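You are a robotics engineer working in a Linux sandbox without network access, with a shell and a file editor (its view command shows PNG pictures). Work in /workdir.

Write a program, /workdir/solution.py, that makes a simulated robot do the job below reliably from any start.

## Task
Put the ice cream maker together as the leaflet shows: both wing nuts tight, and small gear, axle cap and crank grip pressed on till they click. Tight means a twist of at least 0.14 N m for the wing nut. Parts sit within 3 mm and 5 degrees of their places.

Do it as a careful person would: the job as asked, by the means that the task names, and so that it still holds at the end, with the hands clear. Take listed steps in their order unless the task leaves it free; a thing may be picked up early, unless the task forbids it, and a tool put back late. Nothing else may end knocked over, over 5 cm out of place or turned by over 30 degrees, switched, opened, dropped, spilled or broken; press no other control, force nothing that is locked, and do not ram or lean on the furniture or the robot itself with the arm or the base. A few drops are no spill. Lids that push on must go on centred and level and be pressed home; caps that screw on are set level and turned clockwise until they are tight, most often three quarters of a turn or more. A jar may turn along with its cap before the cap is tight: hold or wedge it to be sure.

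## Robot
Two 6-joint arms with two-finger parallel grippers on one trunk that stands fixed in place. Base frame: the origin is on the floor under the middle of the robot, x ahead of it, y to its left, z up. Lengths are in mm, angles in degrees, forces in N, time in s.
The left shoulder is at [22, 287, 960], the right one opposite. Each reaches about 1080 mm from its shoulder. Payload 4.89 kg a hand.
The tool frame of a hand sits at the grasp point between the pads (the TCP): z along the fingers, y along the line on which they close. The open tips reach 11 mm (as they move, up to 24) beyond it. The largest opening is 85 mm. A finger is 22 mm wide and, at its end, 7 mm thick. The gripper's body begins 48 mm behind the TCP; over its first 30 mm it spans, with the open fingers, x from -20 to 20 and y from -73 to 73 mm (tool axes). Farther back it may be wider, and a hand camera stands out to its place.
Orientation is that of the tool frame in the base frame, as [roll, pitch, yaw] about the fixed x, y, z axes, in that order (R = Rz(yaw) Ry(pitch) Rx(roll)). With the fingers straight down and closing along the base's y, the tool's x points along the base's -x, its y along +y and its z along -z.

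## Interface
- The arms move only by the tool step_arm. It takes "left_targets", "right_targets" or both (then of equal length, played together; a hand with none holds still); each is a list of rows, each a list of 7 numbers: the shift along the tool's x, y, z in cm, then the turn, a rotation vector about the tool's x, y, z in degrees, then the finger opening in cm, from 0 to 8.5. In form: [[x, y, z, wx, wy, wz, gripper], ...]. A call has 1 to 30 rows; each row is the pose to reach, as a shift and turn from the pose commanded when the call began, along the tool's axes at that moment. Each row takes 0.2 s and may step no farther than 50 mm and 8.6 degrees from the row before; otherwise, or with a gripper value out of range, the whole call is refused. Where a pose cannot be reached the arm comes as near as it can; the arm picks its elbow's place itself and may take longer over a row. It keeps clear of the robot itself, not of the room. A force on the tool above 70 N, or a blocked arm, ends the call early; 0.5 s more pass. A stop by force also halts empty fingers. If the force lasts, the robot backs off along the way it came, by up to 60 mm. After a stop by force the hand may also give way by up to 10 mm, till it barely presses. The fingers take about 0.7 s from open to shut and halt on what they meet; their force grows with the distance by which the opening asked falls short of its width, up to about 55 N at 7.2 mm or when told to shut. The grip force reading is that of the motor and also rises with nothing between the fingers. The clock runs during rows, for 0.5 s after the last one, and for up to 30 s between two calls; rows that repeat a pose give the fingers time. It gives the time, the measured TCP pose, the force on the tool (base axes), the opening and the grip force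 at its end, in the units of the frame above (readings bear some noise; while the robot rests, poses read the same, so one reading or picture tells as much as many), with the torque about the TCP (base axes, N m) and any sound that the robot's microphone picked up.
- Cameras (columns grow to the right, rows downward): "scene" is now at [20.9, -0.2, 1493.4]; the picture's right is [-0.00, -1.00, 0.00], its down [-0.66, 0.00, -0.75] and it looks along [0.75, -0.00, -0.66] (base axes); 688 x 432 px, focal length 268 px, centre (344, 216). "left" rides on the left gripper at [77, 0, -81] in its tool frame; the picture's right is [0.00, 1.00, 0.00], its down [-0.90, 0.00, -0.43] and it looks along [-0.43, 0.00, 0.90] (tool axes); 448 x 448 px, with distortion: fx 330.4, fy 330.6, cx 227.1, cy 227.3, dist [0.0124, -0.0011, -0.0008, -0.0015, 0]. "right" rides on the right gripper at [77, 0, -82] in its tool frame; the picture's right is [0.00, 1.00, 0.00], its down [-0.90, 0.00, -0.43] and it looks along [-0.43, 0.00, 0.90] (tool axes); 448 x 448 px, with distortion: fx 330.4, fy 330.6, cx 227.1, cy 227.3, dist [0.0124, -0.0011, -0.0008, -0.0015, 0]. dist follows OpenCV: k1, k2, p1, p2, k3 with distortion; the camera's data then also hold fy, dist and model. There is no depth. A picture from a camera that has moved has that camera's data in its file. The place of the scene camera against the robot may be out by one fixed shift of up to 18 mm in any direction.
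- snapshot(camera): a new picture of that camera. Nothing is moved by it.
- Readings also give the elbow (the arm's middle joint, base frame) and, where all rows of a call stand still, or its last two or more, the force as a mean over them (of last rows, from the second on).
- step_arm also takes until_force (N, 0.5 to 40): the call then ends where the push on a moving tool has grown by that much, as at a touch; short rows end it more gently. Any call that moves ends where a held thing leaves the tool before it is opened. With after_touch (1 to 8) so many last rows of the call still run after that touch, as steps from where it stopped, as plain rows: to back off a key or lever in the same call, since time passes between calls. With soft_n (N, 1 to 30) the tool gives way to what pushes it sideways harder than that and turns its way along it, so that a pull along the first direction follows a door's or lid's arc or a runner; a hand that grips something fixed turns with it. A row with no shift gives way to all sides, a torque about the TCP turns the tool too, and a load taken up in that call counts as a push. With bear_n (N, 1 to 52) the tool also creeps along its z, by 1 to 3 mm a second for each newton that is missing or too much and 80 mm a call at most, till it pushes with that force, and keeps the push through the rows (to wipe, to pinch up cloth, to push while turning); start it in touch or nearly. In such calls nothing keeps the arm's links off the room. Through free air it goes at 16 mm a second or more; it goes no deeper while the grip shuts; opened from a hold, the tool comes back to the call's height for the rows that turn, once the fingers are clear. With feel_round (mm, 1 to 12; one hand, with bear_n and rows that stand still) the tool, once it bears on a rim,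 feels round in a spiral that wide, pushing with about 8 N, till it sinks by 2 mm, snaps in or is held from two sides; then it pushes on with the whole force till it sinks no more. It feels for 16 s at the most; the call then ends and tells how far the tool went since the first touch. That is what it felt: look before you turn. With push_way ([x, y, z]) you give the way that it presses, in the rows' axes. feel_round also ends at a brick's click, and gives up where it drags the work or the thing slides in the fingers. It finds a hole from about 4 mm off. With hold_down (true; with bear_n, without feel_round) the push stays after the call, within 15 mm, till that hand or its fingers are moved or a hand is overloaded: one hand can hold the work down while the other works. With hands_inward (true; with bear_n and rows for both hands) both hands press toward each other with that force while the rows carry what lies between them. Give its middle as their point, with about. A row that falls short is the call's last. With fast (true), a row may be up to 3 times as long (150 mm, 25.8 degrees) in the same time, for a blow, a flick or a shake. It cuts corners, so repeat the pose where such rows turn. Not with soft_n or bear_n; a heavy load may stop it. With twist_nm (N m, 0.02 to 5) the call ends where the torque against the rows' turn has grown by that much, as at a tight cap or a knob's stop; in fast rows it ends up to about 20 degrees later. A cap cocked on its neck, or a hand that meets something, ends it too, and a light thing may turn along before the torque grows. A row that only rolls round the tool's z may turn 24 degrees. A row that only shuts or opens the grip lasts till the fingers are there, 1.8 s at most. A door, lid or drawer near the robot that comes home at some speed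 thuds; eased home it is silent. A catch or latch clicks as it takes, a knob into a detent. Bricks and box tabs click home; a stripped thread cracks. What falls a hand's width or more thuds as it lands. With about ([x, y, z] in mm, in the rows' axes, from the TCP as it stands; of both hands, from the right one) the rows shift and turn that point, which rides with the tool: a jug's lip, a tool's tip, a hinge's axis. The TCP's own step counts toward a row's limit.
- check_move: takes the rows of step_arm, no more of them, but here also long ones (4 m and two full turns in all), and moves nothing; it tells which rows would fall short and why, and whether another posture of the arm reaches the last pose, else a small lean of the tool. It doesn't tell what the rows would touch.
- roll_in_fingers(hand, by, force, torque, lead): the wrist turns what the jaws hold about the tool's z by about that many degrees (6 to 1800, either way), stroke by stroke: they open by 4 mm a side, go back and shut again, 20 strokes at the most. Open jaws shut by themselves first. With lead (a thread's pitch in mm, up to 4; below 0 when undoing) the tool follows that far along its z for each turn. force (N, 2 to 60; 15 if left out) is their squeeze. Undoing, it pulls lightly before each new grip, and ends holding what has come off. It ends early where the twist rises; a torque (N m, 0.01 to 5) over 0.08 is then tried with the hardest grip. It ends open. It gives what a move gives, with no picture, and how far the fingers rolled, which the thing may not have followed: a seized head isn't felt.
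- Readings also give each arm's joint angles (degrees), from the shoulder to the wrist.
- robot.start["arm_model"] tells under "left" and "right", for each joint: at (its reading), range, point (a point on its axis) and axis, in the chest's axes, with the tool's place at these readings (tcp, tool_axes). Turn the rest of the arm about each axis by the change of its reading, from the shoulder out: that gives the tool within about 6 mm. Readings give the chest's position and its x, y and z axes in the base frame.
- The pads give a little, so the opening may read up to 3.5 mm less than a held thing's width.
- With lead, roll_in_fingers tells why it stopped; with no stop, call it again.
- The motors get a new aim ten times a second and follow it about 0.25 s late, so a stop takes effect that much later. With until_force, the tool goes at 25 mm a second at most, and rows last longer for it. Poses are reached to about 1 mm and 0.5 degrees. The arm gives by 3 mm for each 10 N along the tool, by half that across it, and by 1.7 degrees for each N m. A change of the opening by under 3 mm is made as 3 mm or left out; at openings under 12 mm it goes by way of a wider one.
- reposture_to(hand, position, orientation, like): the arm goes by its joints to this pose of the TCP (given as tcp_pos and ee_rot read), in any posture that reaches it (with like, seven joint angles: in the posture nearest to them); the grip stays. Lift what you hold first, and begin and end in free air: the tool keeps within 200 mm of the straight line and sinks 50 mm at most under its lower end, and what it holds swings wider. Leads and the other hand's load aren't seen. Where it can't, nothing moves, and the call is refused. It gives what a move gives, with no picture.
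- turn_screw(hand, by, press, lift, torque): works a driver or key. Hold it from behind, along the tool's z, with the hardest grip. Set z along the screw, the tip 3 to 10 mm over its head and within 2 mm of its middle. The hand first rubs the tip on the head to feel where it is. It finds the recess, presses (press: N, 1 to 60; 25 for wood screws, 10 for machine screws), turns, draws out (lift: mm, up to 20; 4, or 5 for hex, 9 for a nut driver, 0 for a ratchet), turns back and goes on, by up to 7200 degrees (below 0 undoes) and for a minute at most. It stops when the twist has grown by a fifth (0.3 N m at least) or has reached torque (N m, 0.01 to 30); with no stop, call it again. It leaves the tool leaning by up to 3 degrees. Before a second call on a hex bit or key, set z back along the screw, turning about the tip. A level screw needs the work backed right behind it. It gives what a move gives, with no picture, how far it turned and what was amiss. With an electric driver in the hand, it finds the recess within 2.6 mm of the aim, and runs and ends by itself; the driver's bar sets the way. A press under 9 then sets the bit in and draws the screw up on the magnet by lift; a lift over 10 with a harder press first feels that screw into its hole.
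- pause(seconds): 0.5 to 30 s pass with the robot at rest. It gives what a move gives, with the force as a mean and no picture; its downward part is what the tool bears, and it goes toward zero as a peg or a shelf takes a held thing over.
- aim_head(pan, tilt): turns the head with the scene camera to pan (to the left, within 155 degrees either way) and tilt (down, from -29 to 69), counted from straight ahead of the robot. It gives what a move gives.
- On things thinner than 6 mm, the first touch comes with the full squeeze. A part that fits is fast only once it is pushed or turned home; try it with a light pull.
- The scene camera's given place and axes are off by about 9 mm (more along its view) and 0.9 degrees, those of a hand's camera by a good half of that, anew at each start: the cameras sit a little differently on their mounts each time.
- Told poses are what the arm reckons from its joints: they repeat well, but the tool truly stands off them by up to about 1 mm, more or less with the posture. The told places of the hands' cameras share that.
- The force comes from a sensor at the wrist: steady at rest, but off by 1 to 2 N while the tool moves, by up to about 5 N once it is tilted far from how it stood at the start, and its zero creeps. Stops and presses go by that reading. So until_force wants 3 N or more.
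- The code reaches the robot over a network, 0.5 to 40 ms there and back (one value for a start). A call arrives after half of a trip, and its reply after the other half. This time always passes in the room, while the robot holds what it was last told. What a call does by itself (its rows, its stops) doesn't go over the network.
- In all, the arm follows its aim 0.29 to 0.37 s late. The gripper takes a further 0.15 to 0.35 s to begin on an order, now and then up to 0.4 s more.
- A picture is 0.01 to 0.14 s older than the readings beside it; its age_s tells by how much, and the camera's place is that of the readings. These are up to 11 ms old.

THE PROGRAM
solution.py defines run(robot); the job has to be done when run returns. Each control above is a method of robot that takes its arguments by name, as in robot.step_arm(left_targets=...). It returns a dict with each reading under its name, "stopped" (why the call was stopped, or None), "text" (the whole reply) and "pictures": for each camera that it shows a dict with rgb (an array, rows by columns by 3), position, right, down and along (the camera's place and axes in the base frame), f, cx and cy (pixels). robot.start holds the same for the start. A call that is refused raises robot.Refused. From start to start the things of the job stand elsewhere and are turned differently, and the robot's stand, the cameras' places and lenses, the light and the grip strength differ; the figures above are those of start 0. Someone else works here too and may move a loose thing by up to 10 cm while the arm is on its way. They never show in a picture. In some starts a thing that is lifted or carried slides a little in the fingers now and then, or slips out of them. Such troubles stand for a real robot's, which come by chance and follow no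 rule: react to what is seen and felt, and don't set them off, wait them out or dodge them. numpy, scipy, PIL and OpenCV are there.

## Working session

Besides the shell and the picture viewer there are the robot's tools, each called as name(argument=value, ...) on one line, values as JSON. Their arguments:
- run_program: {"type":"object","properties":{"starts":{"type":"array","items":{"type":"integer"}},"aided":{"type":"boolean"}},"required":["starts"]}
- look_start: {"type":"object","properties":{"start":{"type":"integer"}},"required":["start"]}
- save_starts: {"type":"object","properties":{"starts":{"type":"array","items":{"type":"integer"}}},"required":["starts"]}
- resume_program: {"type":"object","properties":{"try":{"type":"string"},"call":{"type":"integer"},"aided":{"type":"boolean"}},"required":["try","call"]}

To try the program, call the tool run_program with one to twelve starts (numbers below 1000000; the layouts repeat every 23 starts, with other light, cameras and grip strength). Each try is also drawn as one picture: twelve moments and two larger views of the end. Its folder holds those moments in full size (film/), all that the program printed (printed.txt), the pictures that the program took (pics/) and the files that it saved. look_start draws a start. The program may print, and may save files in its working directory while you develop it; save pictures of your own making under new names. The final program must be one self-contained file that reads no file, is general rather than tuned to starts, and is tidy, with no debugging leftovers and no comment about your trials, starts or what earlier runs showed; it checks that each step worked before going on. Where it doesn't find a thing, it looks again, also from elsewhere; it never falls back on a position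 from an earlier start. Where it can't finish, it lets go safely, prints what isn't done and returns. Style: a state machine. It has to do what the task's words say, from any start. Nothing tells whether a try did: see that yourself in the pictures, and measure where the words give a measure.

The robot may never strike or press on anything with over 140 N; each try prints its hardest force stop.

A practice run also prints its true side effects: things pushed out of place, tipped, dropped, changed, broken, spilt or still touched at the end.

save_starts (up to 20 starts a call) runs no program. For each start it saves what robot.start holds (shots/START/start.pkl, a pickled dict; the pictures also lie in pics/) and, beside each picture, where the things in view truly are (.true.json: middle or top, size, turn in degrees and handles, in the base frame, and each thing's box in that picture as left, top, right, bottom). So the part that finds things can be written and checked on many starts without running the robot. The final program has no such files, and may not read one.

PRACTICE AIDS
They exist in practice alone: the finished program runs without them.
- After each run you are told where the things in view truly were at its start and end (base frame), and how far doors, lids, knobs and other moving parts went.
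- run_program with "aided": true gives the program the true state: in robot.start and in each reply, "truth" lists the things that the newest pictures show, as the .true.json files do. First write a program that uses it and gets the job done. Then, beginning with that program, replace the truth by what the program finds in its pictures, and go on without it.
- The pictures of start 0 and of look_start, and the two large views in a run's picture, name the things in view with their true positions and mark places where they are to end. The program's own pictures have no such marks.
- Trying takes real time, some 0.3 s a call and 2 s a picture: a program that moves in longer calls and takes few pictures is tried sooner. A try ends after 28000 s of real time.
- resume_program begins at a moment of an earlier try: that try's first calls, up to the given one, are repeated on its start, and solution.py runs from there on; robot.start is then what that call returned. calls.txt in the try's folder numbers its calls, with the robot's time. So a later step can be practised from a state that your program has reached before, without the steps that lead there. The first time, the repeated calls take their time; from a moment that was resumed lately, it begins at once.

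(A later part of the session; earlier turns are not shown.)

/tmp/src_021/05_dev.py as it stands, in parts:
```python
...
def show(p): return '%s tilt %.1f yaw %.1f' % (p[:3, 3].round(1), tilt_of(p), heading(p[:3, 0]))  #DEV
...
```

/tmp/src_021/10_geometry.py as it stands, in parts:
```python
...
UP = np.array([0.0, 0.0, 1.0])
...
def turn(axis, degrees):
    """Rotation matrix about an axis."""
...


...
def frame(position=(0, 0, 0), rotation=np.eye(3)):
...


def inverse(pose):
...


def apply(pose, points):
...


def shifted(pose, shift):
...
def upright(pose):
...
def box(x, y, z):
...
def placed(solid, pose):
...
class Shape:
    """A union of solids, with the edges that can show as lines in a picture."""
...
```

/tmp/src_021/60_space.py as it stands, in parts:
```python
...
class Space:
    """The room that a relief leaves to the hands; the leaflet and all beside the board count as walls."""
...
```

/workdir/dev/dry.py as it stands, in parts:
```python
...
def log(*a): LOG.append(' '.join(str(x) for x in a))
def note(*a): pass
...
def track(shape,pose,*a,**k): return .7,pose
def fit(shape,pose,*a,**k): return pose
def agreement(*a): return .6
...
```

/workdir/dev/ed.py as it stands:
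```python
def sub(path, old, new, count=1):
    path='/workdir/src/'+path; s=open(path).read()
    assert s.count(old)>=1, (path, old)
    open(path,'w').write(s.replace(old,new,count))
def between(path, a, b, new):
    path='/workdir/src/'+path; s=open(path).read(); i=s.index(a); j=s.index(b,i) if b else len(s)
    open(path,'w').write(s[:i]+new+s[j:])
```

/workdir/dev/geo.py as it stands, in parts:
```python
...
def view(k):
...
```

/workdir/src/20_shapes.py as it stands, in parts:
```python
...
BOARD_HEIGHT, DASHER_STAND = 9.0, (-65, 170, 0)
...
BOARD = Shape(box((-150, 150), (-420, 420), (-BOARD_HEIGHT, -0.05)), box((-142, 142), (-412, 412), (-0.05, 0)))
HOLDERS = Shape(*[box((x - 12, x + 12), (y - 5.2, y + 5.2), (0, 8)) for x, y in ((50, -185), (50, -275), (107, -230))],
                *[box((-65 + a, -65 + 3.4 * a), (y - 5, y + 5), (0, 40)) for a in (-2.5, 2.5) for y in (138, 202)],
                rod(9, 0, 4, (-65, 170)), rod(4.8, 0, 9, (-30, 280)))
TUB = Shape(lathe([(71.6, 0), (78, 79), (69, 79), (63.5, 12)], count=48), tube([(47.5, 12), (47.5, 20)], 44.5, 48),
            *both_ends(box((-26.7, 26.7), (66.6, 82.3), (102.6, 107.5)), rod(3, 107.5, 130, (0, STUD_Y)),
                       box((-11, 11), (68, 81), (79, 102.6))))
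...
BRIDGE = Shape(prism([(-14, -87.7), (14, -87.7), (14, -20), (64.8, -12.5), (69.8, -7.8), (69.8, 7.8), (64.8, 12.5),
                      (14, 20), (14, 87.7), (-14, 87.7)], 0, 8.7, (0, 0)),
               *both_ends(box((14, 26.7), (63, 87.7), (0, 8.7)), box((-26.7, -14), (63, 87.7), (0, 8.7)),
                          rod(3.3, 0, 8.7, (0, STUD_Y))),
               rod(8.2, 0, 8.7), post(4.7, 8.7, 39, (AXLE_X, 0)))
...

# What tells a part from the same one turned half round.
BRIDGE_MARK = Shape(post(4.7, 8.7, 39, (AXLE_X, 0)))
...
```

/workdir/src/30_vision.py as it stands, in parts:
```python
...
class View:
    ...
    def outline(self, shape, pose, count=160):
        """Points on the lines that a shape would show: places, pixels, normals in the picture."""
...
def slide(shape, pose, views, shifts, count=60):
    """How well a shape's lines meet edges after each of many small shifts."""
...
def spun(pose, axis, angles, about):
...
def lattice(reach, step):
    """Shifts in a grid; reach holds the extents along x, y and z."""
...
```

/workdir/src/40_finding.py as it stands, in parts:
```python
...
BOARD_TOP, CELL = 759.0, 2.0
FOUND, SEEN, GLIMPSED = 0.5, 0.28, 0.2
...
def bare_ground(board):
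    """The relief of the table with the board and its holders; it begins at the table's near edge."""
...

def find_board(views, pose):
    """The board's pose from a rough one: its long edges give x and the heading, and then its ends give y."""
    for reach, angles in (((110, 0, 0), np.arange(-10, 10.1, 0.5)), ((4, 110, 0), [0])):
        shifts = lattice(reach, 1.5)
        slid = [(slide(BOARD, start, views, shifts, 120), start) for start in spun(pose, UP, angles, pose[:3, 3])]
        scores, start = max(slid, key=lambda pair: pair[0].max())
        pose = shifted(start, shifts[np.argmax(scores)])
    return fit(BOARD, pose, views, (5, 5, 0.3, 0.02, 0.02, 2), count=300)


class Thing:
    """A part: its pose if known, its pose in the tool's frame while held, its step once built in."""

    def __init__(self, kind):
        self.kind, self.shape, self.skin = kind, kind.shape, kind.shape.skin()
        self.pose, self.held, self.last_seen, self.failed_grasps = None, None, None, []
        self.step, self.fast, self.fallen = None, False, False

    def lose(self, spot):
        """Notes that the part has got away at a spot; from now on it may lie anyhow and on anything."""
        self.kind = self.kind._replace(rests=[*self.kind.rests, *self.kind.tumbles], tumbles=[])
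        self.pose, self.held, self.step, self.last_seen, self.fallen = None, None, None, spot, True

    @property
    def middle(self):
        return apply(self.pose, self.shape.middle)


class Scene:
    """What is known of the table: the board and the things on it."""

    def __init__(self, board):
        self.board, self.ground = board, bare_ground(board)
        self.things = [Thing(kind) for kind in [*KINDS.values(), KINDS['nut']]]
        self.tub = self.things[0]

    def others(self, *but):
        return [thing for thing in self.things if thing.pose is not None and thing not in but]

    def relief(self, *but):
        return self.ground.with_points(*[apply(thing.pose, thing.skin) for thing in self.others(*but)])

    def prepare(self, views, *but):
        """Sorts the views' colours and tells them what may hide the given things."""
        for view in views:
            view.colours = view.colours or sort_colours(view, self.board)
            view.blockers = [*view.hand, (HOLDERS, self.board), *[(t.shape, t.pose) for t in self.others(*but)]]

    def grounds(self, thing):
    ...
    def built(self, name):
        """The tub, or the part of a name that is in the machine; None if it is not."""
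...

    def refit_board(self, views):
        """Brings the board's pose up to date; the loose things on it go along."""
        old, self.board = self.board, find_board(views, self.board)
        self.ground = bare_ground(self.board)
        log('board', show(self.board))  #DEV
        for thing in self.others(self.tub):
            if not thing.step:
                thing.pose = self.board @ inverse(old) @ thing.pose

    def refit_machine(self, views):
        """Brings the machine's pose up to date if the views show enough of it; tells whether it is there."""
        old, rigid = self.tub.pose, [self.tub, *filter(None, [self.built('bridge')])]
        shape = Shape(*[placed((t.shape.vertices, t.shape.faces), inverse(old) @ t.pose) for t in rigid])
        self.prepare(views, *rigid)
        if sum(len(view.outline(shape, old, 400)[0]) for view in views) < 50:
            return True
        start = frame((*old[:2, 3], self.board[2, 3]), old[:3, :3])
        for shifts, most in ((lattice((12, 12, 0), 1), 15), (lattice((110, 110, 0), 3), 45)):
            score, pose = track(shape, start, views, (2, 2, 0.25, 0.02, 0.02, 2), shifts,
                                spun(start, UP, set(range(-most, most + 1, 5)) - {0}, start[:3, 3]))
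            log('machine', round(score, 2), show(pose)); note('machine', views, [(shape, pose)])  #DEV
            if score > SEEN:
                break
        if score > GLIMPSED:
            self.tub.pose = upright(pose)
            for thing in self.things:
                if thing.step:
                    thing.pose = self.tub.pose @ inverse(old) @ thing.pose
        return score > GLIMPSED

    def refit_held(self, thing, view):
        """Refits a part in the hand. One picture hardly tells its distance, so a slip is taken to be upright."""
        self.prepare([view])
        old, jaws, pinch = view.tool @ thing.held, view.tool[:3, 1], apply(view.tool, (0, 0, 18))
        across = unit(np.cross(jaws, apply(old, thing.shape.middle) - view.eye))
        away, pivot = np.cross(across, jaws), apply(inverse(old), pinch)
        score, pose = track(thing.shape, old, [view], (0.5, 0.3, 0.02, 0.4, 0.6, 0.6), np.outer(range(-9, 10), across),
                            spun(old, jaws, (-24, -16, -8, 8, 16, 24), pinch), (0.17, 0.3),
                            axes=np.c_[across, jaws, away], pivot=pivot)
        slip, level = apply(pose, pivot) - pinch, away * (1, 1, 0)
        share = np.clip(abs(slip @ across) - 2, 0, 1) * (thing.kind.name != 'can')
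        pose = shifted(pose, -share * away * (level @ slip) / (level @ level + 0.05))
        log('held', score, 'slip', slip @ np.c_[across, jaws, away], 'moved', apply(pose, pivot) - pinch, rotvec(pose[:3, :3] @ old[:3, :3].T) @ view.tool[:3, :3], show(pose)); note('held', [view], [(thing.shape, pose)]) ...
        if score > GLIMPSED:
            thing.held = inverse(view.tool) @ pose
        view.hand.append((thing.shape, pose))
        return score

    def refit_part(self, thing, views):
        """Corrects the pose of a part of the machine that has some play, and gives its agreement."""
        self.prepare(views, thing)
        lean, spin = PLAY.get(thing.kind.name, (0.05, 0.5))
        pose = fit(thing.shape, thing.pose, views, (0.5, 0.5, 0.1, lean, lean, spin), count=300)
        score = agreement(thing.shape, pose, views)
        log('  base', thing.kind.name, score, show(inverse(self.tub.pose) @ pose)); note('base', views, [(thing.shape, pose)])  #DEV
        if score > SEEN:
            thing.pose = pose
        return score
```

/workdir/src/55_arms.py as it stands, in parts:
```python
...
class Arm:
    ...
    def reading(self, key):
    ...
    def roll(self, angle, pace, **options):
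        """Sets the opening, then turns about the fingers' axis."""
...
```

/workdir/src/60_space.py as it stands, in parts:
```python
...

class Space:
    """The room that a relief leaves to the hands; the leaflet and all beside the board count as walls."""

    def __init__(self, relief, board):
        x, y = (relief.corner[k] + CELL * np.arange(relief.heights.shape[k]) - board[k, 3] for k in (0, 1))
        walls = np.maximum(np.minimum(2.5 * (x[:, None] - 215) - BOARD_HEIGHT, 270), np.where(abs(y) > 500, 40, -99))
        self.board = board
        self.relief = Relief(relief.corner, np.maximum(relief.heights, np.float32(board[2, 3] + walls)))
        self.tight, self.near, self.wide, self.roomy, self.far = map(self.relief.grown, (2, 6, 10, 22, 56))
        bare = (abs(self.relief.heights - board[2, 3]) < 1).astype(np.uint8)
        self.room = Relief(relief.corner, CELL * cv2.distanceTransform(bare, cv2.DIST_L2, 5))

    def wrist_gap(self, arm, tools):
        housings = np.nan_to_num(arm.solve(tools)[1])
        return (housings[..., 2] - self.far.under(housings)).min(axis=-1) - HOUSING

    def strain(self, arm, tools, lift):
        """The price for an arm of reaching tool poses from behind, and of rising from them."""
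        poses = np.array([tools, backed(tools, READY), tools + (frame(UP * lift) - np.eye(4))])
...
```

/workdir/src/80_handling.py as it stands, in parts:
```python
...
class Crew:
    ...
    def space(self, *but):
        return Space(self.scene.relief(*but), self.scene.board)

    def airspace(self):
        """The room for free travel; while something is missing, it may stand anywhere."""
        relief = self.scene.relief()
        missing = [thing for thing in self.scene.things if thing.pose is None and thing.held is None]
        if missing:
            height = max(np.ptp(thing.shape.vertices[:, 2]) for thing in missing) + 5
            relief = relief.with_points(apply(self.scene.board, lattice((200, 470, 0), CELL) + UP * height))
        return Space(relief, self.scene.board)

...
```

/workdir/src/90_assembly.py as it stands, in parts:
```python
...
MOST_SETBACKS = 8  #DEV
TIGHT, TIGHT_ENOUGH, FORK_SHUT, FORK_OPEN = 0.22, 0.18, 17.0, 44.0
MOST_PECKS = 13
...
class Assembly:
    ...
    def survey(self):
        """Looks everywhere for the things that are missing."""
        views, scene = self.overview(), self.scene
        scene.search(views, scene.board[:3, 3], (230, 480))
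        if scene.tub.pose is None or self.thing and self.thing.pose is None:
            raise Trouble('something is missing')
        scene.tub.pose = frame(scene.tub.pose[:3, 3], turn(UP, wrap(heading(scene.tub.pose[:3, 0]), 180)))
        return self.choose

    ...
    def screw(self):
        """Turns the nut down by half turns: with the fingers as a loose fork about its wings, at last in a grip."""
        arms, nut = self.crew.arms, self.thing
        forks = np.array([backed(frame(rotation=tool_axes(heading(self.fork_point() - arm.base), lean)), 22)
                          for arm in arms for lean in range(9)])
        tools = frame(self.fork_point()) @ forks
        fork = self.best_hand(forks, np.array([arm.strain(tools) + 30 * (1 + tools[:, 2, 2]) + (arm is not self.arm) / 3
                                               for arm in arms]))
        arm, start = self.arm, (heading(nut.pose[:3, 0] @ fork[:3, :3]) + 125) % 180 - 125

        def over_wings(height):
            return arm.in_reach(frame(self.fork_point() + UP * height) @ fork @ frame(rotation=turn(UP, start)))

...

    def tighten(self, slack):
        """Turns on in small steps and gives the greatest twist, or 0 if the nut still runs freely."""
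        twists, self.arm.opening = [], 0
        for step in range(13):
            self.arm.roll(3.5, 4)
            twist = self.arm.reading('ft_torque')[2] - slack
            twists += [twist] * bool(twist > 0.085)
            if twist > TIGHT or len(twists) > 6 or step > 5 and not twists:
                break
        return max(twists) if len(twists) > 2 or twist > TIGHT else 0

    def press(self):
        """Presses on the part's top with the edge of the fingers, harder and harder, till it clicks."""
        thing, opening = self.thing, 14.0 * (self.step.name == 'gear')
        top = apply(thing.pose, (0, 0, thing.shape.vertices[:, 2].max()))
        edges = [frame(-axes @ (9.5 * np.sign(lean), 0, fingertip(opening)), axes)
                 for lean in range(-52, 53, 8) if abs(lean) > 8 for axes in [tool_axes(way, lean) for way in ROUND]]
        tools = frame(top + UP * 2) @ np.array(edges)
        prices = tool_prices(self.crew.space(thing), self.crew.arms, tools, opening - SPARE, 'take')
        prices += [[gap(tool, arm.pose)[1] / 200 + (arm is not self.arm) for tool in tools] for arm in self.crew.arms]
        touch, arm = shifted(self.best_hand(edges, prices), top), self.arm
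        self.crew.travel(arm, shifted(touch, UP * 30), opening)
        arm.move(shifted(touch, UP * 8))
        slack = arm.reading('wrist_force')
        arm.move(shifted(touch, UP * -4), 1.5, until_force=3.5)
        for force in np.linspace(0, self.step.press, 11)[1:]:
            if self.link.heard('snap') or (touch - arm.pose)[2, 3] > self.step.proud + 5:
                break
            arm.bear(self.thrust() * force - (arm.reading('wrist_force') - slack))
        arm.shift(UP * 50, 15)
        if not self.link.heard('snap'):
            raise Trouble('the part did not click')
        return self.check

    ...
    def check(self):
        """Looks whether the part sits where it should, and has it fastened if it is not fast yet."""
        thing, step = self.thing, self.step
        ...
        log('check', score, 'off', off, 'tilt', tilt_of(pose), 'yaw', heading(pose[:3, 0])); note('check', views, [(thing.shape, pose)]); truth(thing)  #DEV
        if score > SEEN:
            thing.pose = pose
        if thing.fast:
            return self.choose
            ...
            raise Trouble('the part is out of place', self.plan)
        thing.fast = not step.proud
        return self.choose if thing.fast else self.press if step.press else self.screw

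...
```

```bash
cd /workdir && cp -r src /tmp/src_027 && grep -n "Space(\|find_board\|Scene(" dev/*.py | cut -c1-160; python3 - <<'E'
exec(open('/workdir/dev/ed.py').read())
# leaflet
sub('20_shapes.py', "HOLDERS = Shape(", "LEAFLET = Shape(placed(box((0, 1), (-210, 210), (0, 297)), frame(UP * 4.5, turn((0, 1, 0), 29.3))))\nHOLDERS = Shape(")
between('40_finding.py', 'def find_board(', 'class Thing:', '''def find_slab(shape, views, pose, most_turn):
    """A large, flat thing's pose from a rough one: its long edges give x and the heading, then its ends give y."""
    for reach, angles in (((110, 0, 0), np.arange(-most_turn, most_turn + 0.1, 0.5)), ((4, 120, 0), [0])):
        shifts = lattice(reach, 1.5)
        slid = [(slide(shape, start, views, shifts, 120), start) for start in spun(pose, UP, angles, pose[:3, 3])]
        scores, start = max(slid, key=lambda pair: pair[0].max())
        pose = shifted(start, shifts[np.argmax(scores)])
    return fit(shape, pose, views, (5, 5, 0.3, 0.02, 0.02, 2), count=300)


''')
sub('40_finding.py', '''    """What is known of the table: the board and the things on it."""

    def __init__(self, board):
        self.board, self.ground = board, bare_ground(board)
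''', '''    """What is known of the table: the board, the things on it and the leaflet that stands behind."""

    def __init__(self, board):
        self.board, self.ground, self.leaflet = board, bare_ground(board), None
''')
sub('40_finding.py', '''            view.blockers = [*view.hand, (HOLDERS, self.board), *[(t.shape, t.pose) for t in self.others(*but)]]
''', '''            view.blockers = [*view.hand, (HOLDERS, self.board), *[(t.shape, t.pose) for t in self.others(*but)]]
''')
between('40_finding.py', '    def refit_board(', '    def refit_held(', '''    def refit_board(self, views):
        """Brings the poses of the board and the leaflet up to date; the loose things on the board go along."""
        old, self.board = self.board, find_slab(BOARD, views, self.board, 10)
        leaflet = find_slab(LEAFLET, views, self.board @ frame((265, 0, -BOARD_HEIGHT)), 20)
        self.ground = bare_ground(self.board)
        self.leaflet = leaflet if agreement(LEAFLET, leaflet, views) > SEEN else self.leaflet
        log('board', show(self.board), 'leaflet', show(leaflet), agreement(LEAFLET, leaflet, views))  #DEV
        for thing in self.others(self.tub):
            if not thing.step:
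                thing.pose = self.board @ inverse(old) @ thing.pose

    def move_machine(self, pose):
        """Notes a new pose of the tub; all that is built in goes along."""
        change = upright(pose) @ inverse(self.tub.pose)
        for thing in self.things:
            if thing.step or thing is self.tub:
                thing.pose = change @ thing.pose

    def refit_machine(self, views):
        """Brings the machine's pose up to date if the views show enough of it; tells whether it is there."""
        old, bridge = self.tub.pose, self.built('bridge')
        shape = FRAME if bridge else TUB
        self.prepare(views, self.tub, bridge)
        if sum(len(view.outline(shape, old, 400)[0]) for view in views) < 50:
            return True
        start = frame((*old[:2, 3], self.board[2, 3]), old[:3, :3])
        for shifts, most in ((lattice((12, 12, 0), 1), 15), (lattice((110, 110, 0), 3), 45)):
            score, pose = track(shape, start, views, (2, 2, 0.25, 0.02, 0.02, 2), shifts,
                                spun(start, UP, set(range(-most, most + 1, 5)) - {0}, start[:3, 3]))
            log('machine', round(score, 2), show(pose)); note('machine', views, [(shape, pose)])  #DEV
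            if score > SEEN:
                break
        if score > GLIMPSED:
            self.move_machine(pose)
        return score > GLIMPSED

''')
sub('40_finding.py', '''        if score > SEEN:
            thing.pose = pose
        return score''', '''        if score > SEEN and thing.kind.name == 'bridge':
            self.move_machine(pose @ inverse(BRIDGE_SEAT))
        elif score > SEEN:
            thing.pose = pose''')
sub('40_finding.py', '''"""Corrects the pose of a part of the machine that has some play, and gives its agreement."""''', '''"""Corrects the pose of a part of the machine that has some play; the bridge has none against the tub."""''')
sub('20_shapes.py', '''# What tells a part''', '''# The tub with the bridge on its studs.
BRIDGE_SEAT = frame(UP * 108)
FRAME = Shape((TUB.vertices, TUB.faces), placed((BRIDGE.vertices, BRIDGE.faces), BRIDGE_SEAT))

# What tells a part''')
sub('90_assembly.py', '''        thing.fast = not step.proud
''', '''        if step.name == 'bridge':
            thing.pose = self.scene.tub.pose @ BRIDGE_SEAT
        thing.fast = not step.proud
''')
# walls
between('60_space.py', 'class Space:', '        self.board = board', '''class Space:
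    """The room that a relief leaves to the hands; the leaflet and all far from the board count as walls."""

    def __init__(self, relief, board, leaflet):
        x, y = np.meshgrid(*(relief.corner[k] + CELL * np.arange(relief.heights.shape[k]) for k in (0, 1)), indexing='ij')
        walls = np.maximum(2.5 * (x - board[0, 3] - (215 if leaflet is None else 340)), 50 * (abs(y - board[1, 3]) > 500))
        if leaflet is not None:
            behind, aside, _ = np.moveaxis(apply(inverse(leaflet), np.stack([x, y, 0 * x], -1)), -1, 0)
            walls = np.maximum(walls, (1.8 * behind + 10) * (abs(aside) < 215))
        walls = np.minimum(walls, 280) - BOARD_HEIGHT
''')
sub('80_handling.py', "Space(self.scene.relief(*but), self.scene.board)", "Space(self.scene.relief(*but), self.scene.board, self.scene.leaflet)")
sub('80_handling.py', "return Space(relief, self.scene.board)", "return Space(relief, self.scene.board, self.scene.leaflet)")
sub('90_assembly.py', "(230, 480))", "(300, 480))")
# nut
sub('90_assembly.py', "TIGHT, TIGHT_ENOUGH, FORK_SHUT, FORK_OPEN = 0.22, 0.18, 17.0, 44.0", "TIGHT, TIGHT_ENOUGH, FORK_SHUT, FORK_OPEN = 0.21, 0.165, 17.0, 44.0")
sub('90_assembly.py', "for lean in range(9)]", "for lean in range(17)]")
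between('90_assembly.py', '    def tighten(', '    def press(', '''    def tighten(self, slack):
        """Turns on in small steps and gives the twist that the nut has borne, or 0 if it still runs freely."""
        twists, self.arm.opening = [], 0
        for step in range(13):
            self.arm.roll(3.5, 4)
            twist = self.arm.reading('ft_torque')[2] - slack
            if twist > TIGHT:
                return twist
            twists += [twist] * bool(twist > 0.085)
            if len(twists) > 6 or step > 5 and not twists:
                break
        return np.mean(sorted(twists)[-3:]) if len(twists) > 2 else 0

''')
E
grep -n "refit_part" src/*.py; cat dev/dry.py; cat dev/resurvey.py
```

```text
dev/dry.py:28:        JOB.scene=JOB.crew.scene=Scene(board)
dev/resurvey.py:16:    p=picture(run+'/pics/000_scene.png'); board=find_board(V,frame(spot_board(View(p,told_pose(p)))[0]))
dev/resurvey.py:17:    return V,Scene(board)
dev/t_board.py:15:        old=B@frame(d,turn(UP,a)); t0=time.time(); p=find_board(V,old); t=time.time()-t0; q=single(V,old)
dev/t_drop.py:8:    board,poses=pickle.load(open(RUNS[i]+'/scene.pkl','rb')); scene=Scene(board)
dev/t_drop.py:25:    i,st,th,scene,goals,lift=case(seed); t0=time.time(); hop=plan_hop(Space(scene.relief(th),scene.board),arms,th,goals,lift)
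dev/t_find.py:5:    true=np.array([tub[0]-50,tub[1],759]); scene=Scene(find_board(V,frame(true+(25,-12,0))))
dev/t_nut.py:4:    V,T=load(RUNS[i]); board,P=pickle.load(open(RUNS[i]+'/scene.pkl','rb')); scene=Scene(board); out=[]
dev/t_plan.py:8:    board,poses=pickle.load(open(RUNS[i]+'/scene.pkl','rb')); scene=Scene(board); t0=time.time()
dev/t_plan.py:16:            space=Space(scene.relief(th),board); hop=plan_hop(space,arms,th,goals,lift)
dev/t_why.py:7:    board,poses=pickle.load(open(RUNS[i]+'/scene.pkl','rb')); scene=Scene(board)
dev/t_why.py:13:    sp=Space(scene.relief(th),board); print('==',i,st.title,describe(th),'board',board[:2,3].round())
src/40_finding.py:334:    def refit_part(self, thing, views):
src/90_assembly.py:231:            self.scene.refit_part(base, [view])
src/90_assembly.py:342:        self.scene.refit_part(self.scene.built('bridge'), [view])
"""dry.py layout...: runs the state machine with blind stubs for vision and a trivial contact model."""
exec(open('/workdir/dev/ns.py').read()); exec(open('/workdir/dev/data.py').read())
from mock import Mock
def log(*a): LOG.append(' '.join(str(x) for x in a))
def note(*a): pass
def truth(t): pass
def track(shape,pose,*a,**k): return .7,pose
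def fit(shape,pose,*a,**k): return pose
def agreement(*a): return .6
def sort_colours(*a): return {1:1}
def settle_on(kind,pose,*a): return .8,pose
def match(kind,spot,*a): return .9,JOB.thing.pose
class M(Mock):
    def step_arm(s,**kw):
        h='left' if 'left_targets' in kw else 'right'; rows=kw[h+'_targets']; s.st['text']=''; s.st['stopped']=None
        for k in ('left','right'): s.st[k+'_ft_torque']=[0,0,0]
        if 'twist_nm' in kw:
            s.k=s.__dict__.get('k',0)+1
            if s.k%13==0: kw[h+'_targets']=rows[:4]; s.st['stopped']='twist'
        if len(rows)==2 and abs(rows[-1][5]-3.5)<1e-6: s.st[h+'_ft_torque']=[0,0,.3]
        if sys._getframe(3).f_code.co_name=='bear': s.st['text']='heard: snap'
        r=Mock.step_arm(s,**kw)
        if rows[-1][6]==0 and JOB.thing.step is None: r[h+'_width']=s.st[h+'_width']=JOB.hop.width
        return r
for i in map(int,sys.argv[1:]):
    LOG.clear(); m=M(i); JOB=Assembly(m); board,poses=pickle.load(open(RUNS[i]+'/scene.pkl','rb'))
    def find_table():
        JOB.scene=JOB.crew.scene=Scene(board)
        for t,p in zip(JOB.scene.things,poses): t.pose=p
        JOB.scene.tub.pose=frame(poses[0][:3,3],turn(UP,wrap(heading(poses[0][:3,0]),180)))
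        return JOB.choose
    JOB.find_table=find_table; t0=time.time()
    try: JOB.run()
    finally: open('/tmp/dry%d.txt'%i,'w').write('\n'.join(LOG))
    print(i,'time',m.st['time'],'calls',m.n,'cpu',round(time.time()-t0),'hops',JOB.hops,[l for l in LOG if l.startswith('!!')],flush=True)
"""resurvey.py RUN: rebuilds the first survey's views and scene from a run's pictures (exec or run)."""
exec(open('/workdir/dev/ns.py').read())
import re
def picture(f):
    j=json.load(open(f[:-4]+'.json')); j=j.get('camera',j); p=dict(j,rgb=np.ascontiguousarray(cv2.imread(f)[...,::-1]))
    if 'f' not in p: p['f']=p['fx']
    return p
def survey_of(run):
    run=sorted(glob.glob('/workdir/runs/%s*'%run))[-1]
    files=sorted([f for f in glob.glob(run+'/pics/*.png') if '/000_' not in f],key=lambda f:int(os.path.basename(f).split('_')[0]))[:14]
    cal=[np.array(re.findall(r'-?\d+\.?\d*',l)[:6],float) for l in open(run+'/log.txt') if l.startswith('calibrate')]
    mount=frame((77,0,-81.5),np.c_[(0,1,0),unit((-.9,0,-.43)),unit((-.43,0,.9))]); V=[]
    for f in files:
        p=picture(f); c=cal['right' in f]; tool=told_pose(p)@inverse(mount)
        V.append(View(p,told_pose(p)@frame(c[:3],Rotation.from_rotvec(c[3:],degrees=True).as_matrix()),tool,[(fingers(85),tool)]))
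    p=picture(run+'/pics/000_scene.png'); board=find_board(V,frame(spot_board(View(p,told_pose(p)))[0]))
    return V,Scene(board)
if __name__=='__main__' and len(sys.argv)>1:
    V,scene=survey_of(sys.argv[1]); t0=time.time(); scene.search(V,scene.board[:3,3],(230,480)); print(scene.board[:3,3],time.time()-t0)
```

```bash
cd /workdir && python3 - <<'E'
exec(open('/workdir/dev/ed.py').read())
between('60_space.py', '        x, y = np.meshgrid(*(relief', '        self.board = board', '''        cells = np.moveaxis(np.indices((*relief.heights.shape, 1))[..., 0], 0, -1)
        points = CELL * cells + (*relief.corner, 0)
        (x, y, _), (behind, aside, _) = (np.moveaxis(apply(inverse(pose), points), -1, 0) for pose in (board, leaflet))
        walls = np.max([2.5 * (x - 340), 50 * (abs(y) > 500), (1.8 * behind + 10) * (abs(aside) < 215)], axis=0)
        walls = np.minimum(walls, 280) - BOARD_HEIGHT
''')
sub('40_finding.py', "self.board, self.ground, self.leaflet = board, bare_ground(board), None", "self.board, self.ground, self.leaflet = board, bare_ground(board), shifted(board, (215, 0, -BOARD_HEIGHT))")
sub('40_finding.py', '''            view.blockers = [*view.hand, (HOLDERS, self.board), *[(t.shape, t.pose) for t in self.others(*but)]]
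''', '''            view.blockers = [*view.hand, (HOLDERS, self.board), (LEAFLET, self.leaflet),
                             *[(thing.shape, thing.pose) for thing in self.others(*but)]]
''')
sub('40_finding.py', '''        if score > SEEN and thing.kind.name == 'bridge':
            self.move_machine(pose @ inverse(BRIDGE_SEAT))
        elif score > SEEN:
            thing.pose = pose
        return score''', '''        if score > SEEN and thing.kind.name == 'bridge':
            self.move_machine(pose @ inverse(BRIDGE_SEAT))
        elif score > SEEN:
            thing.pose = pose''')
E
sed -i 's/board=find_board(V,frame(spot_board(View(p,told_pose(p)))\[0\]))/scene=Scene(frame(spot_board(View(p,told_pose(p)))[0])); scene.refit_board(V)/; s/return V,Scene(board)/return V,scene/; s/(230,480)/(300,480)/' dev/resurvey.py
sed -i 's/Space(scene.relief(th),scene.board)/Space(scene.relief(th),scene.board,scene.leaflet)/' dev/t_drop.py; sed -i 's/Space(scene.relief(th),board)/Space(scene.relief(th),board,scene.leaflet)/' dev/t_plan.py dev/t_why.py
python3 dev/build.py; cat dev/ns.py; (time python3 dev/dry.py 0 3) 2>&1 | tail -8 & (time python3 dev/resurvey.py 027_start139) 2>&1 | tail -22; wait
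```

```text
1999 lines
"""exec this: loads the program's pieces (with DEV lines) into the namespace."""
import sys,glob,pickle,time,os,json
sys.path.insert(0,'/workdir/dev')
for _f in sorted(glob.glob('/workdir/src/*.py')): exec(compile(open(_f).read(),_f,'exec'))
from mont import mont
np.set_printoptions(suppress=True,precision=2,linewidth=160)
def log(*a): print(*a)
board [790.5  -0.3 758.8] tilt 0.0 yaw -0.1 leaflet [1040.4   56.8  749.8] tilt 0.0 yaw 1.9 0.6189979512122445
found cover 1.12 [718.6 410.8 770. ] tilt 0.7 yaw 8.5 roll 0
found wheel 1.07 [690.4 -46.2 773.9] tilt 0.0 yaw 172.6 roll -0
found bridge 1.03 [ 889.9 -309.5  783.2] tilt 4.6 yaw 57.2 roll -2
found dasher 0.89 [725.7 169.8 819.8] tilt 0.2 yaw 179.9 roll -0
found can 0.85 [812.  176.6 797.9] tilt 0.0 yaw 2.9 roll 0
found tub 0.83 [840.7  -0.6 823.9] tilt 0.1 yaw 179.9 roll -0
found bush 0.99 [869.8 401.6 767.3] tilt 0.0 yaw -2.5 roll -0
found spacer 0.94 [742.4 279.7 764.4] tilt 0.8 yaw 12.3 roll 1
found cap 0.94 [ 680.2 -285.3  766.8] tilt 0.0 yaw 1.2 roll 0
found nut 0.91 [651.4 322.7 765.8] tilt 90.1 yaw -54.6 roll -0
found nut 0.88 [693.3  73.5 765.8] tilt 91.9 yaw -154.9 roll 0
found grip 0.86 [ 734.1 -227.5  769.5] tilt 84.9 yaw -144.0 roll 1
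found gear 0.79 [ 745.2 -290.2  763.9] tilt 0.0 yaw 0.0 roll 0
[790.53  -0.31 758.79] 55.44979453086853

real	0m58.183s
user	0m51.183s
sys	0m0.190s
0 time 769.6 calls 418 cpu 46 hops 14 []
3 time 785.1 calls 423 cpu 32 hops 14 []

real	1m19.242s
user	1m35.653s
sys	0m0.875sTraceback (most recent call last):
  File "<stdin>", line 13, in <module>
  File "<string>", line 3, in sub
AssertionError: ('/workdir/src/40_finding.py', "        if score > SEEN and thing.kind.name == 'bridge':\n            self.move_machine(pose @ inverse(BRIDGE_SEAT))\n        elif score > SEEN:\n            thing.pose = pose\n        return score")
```

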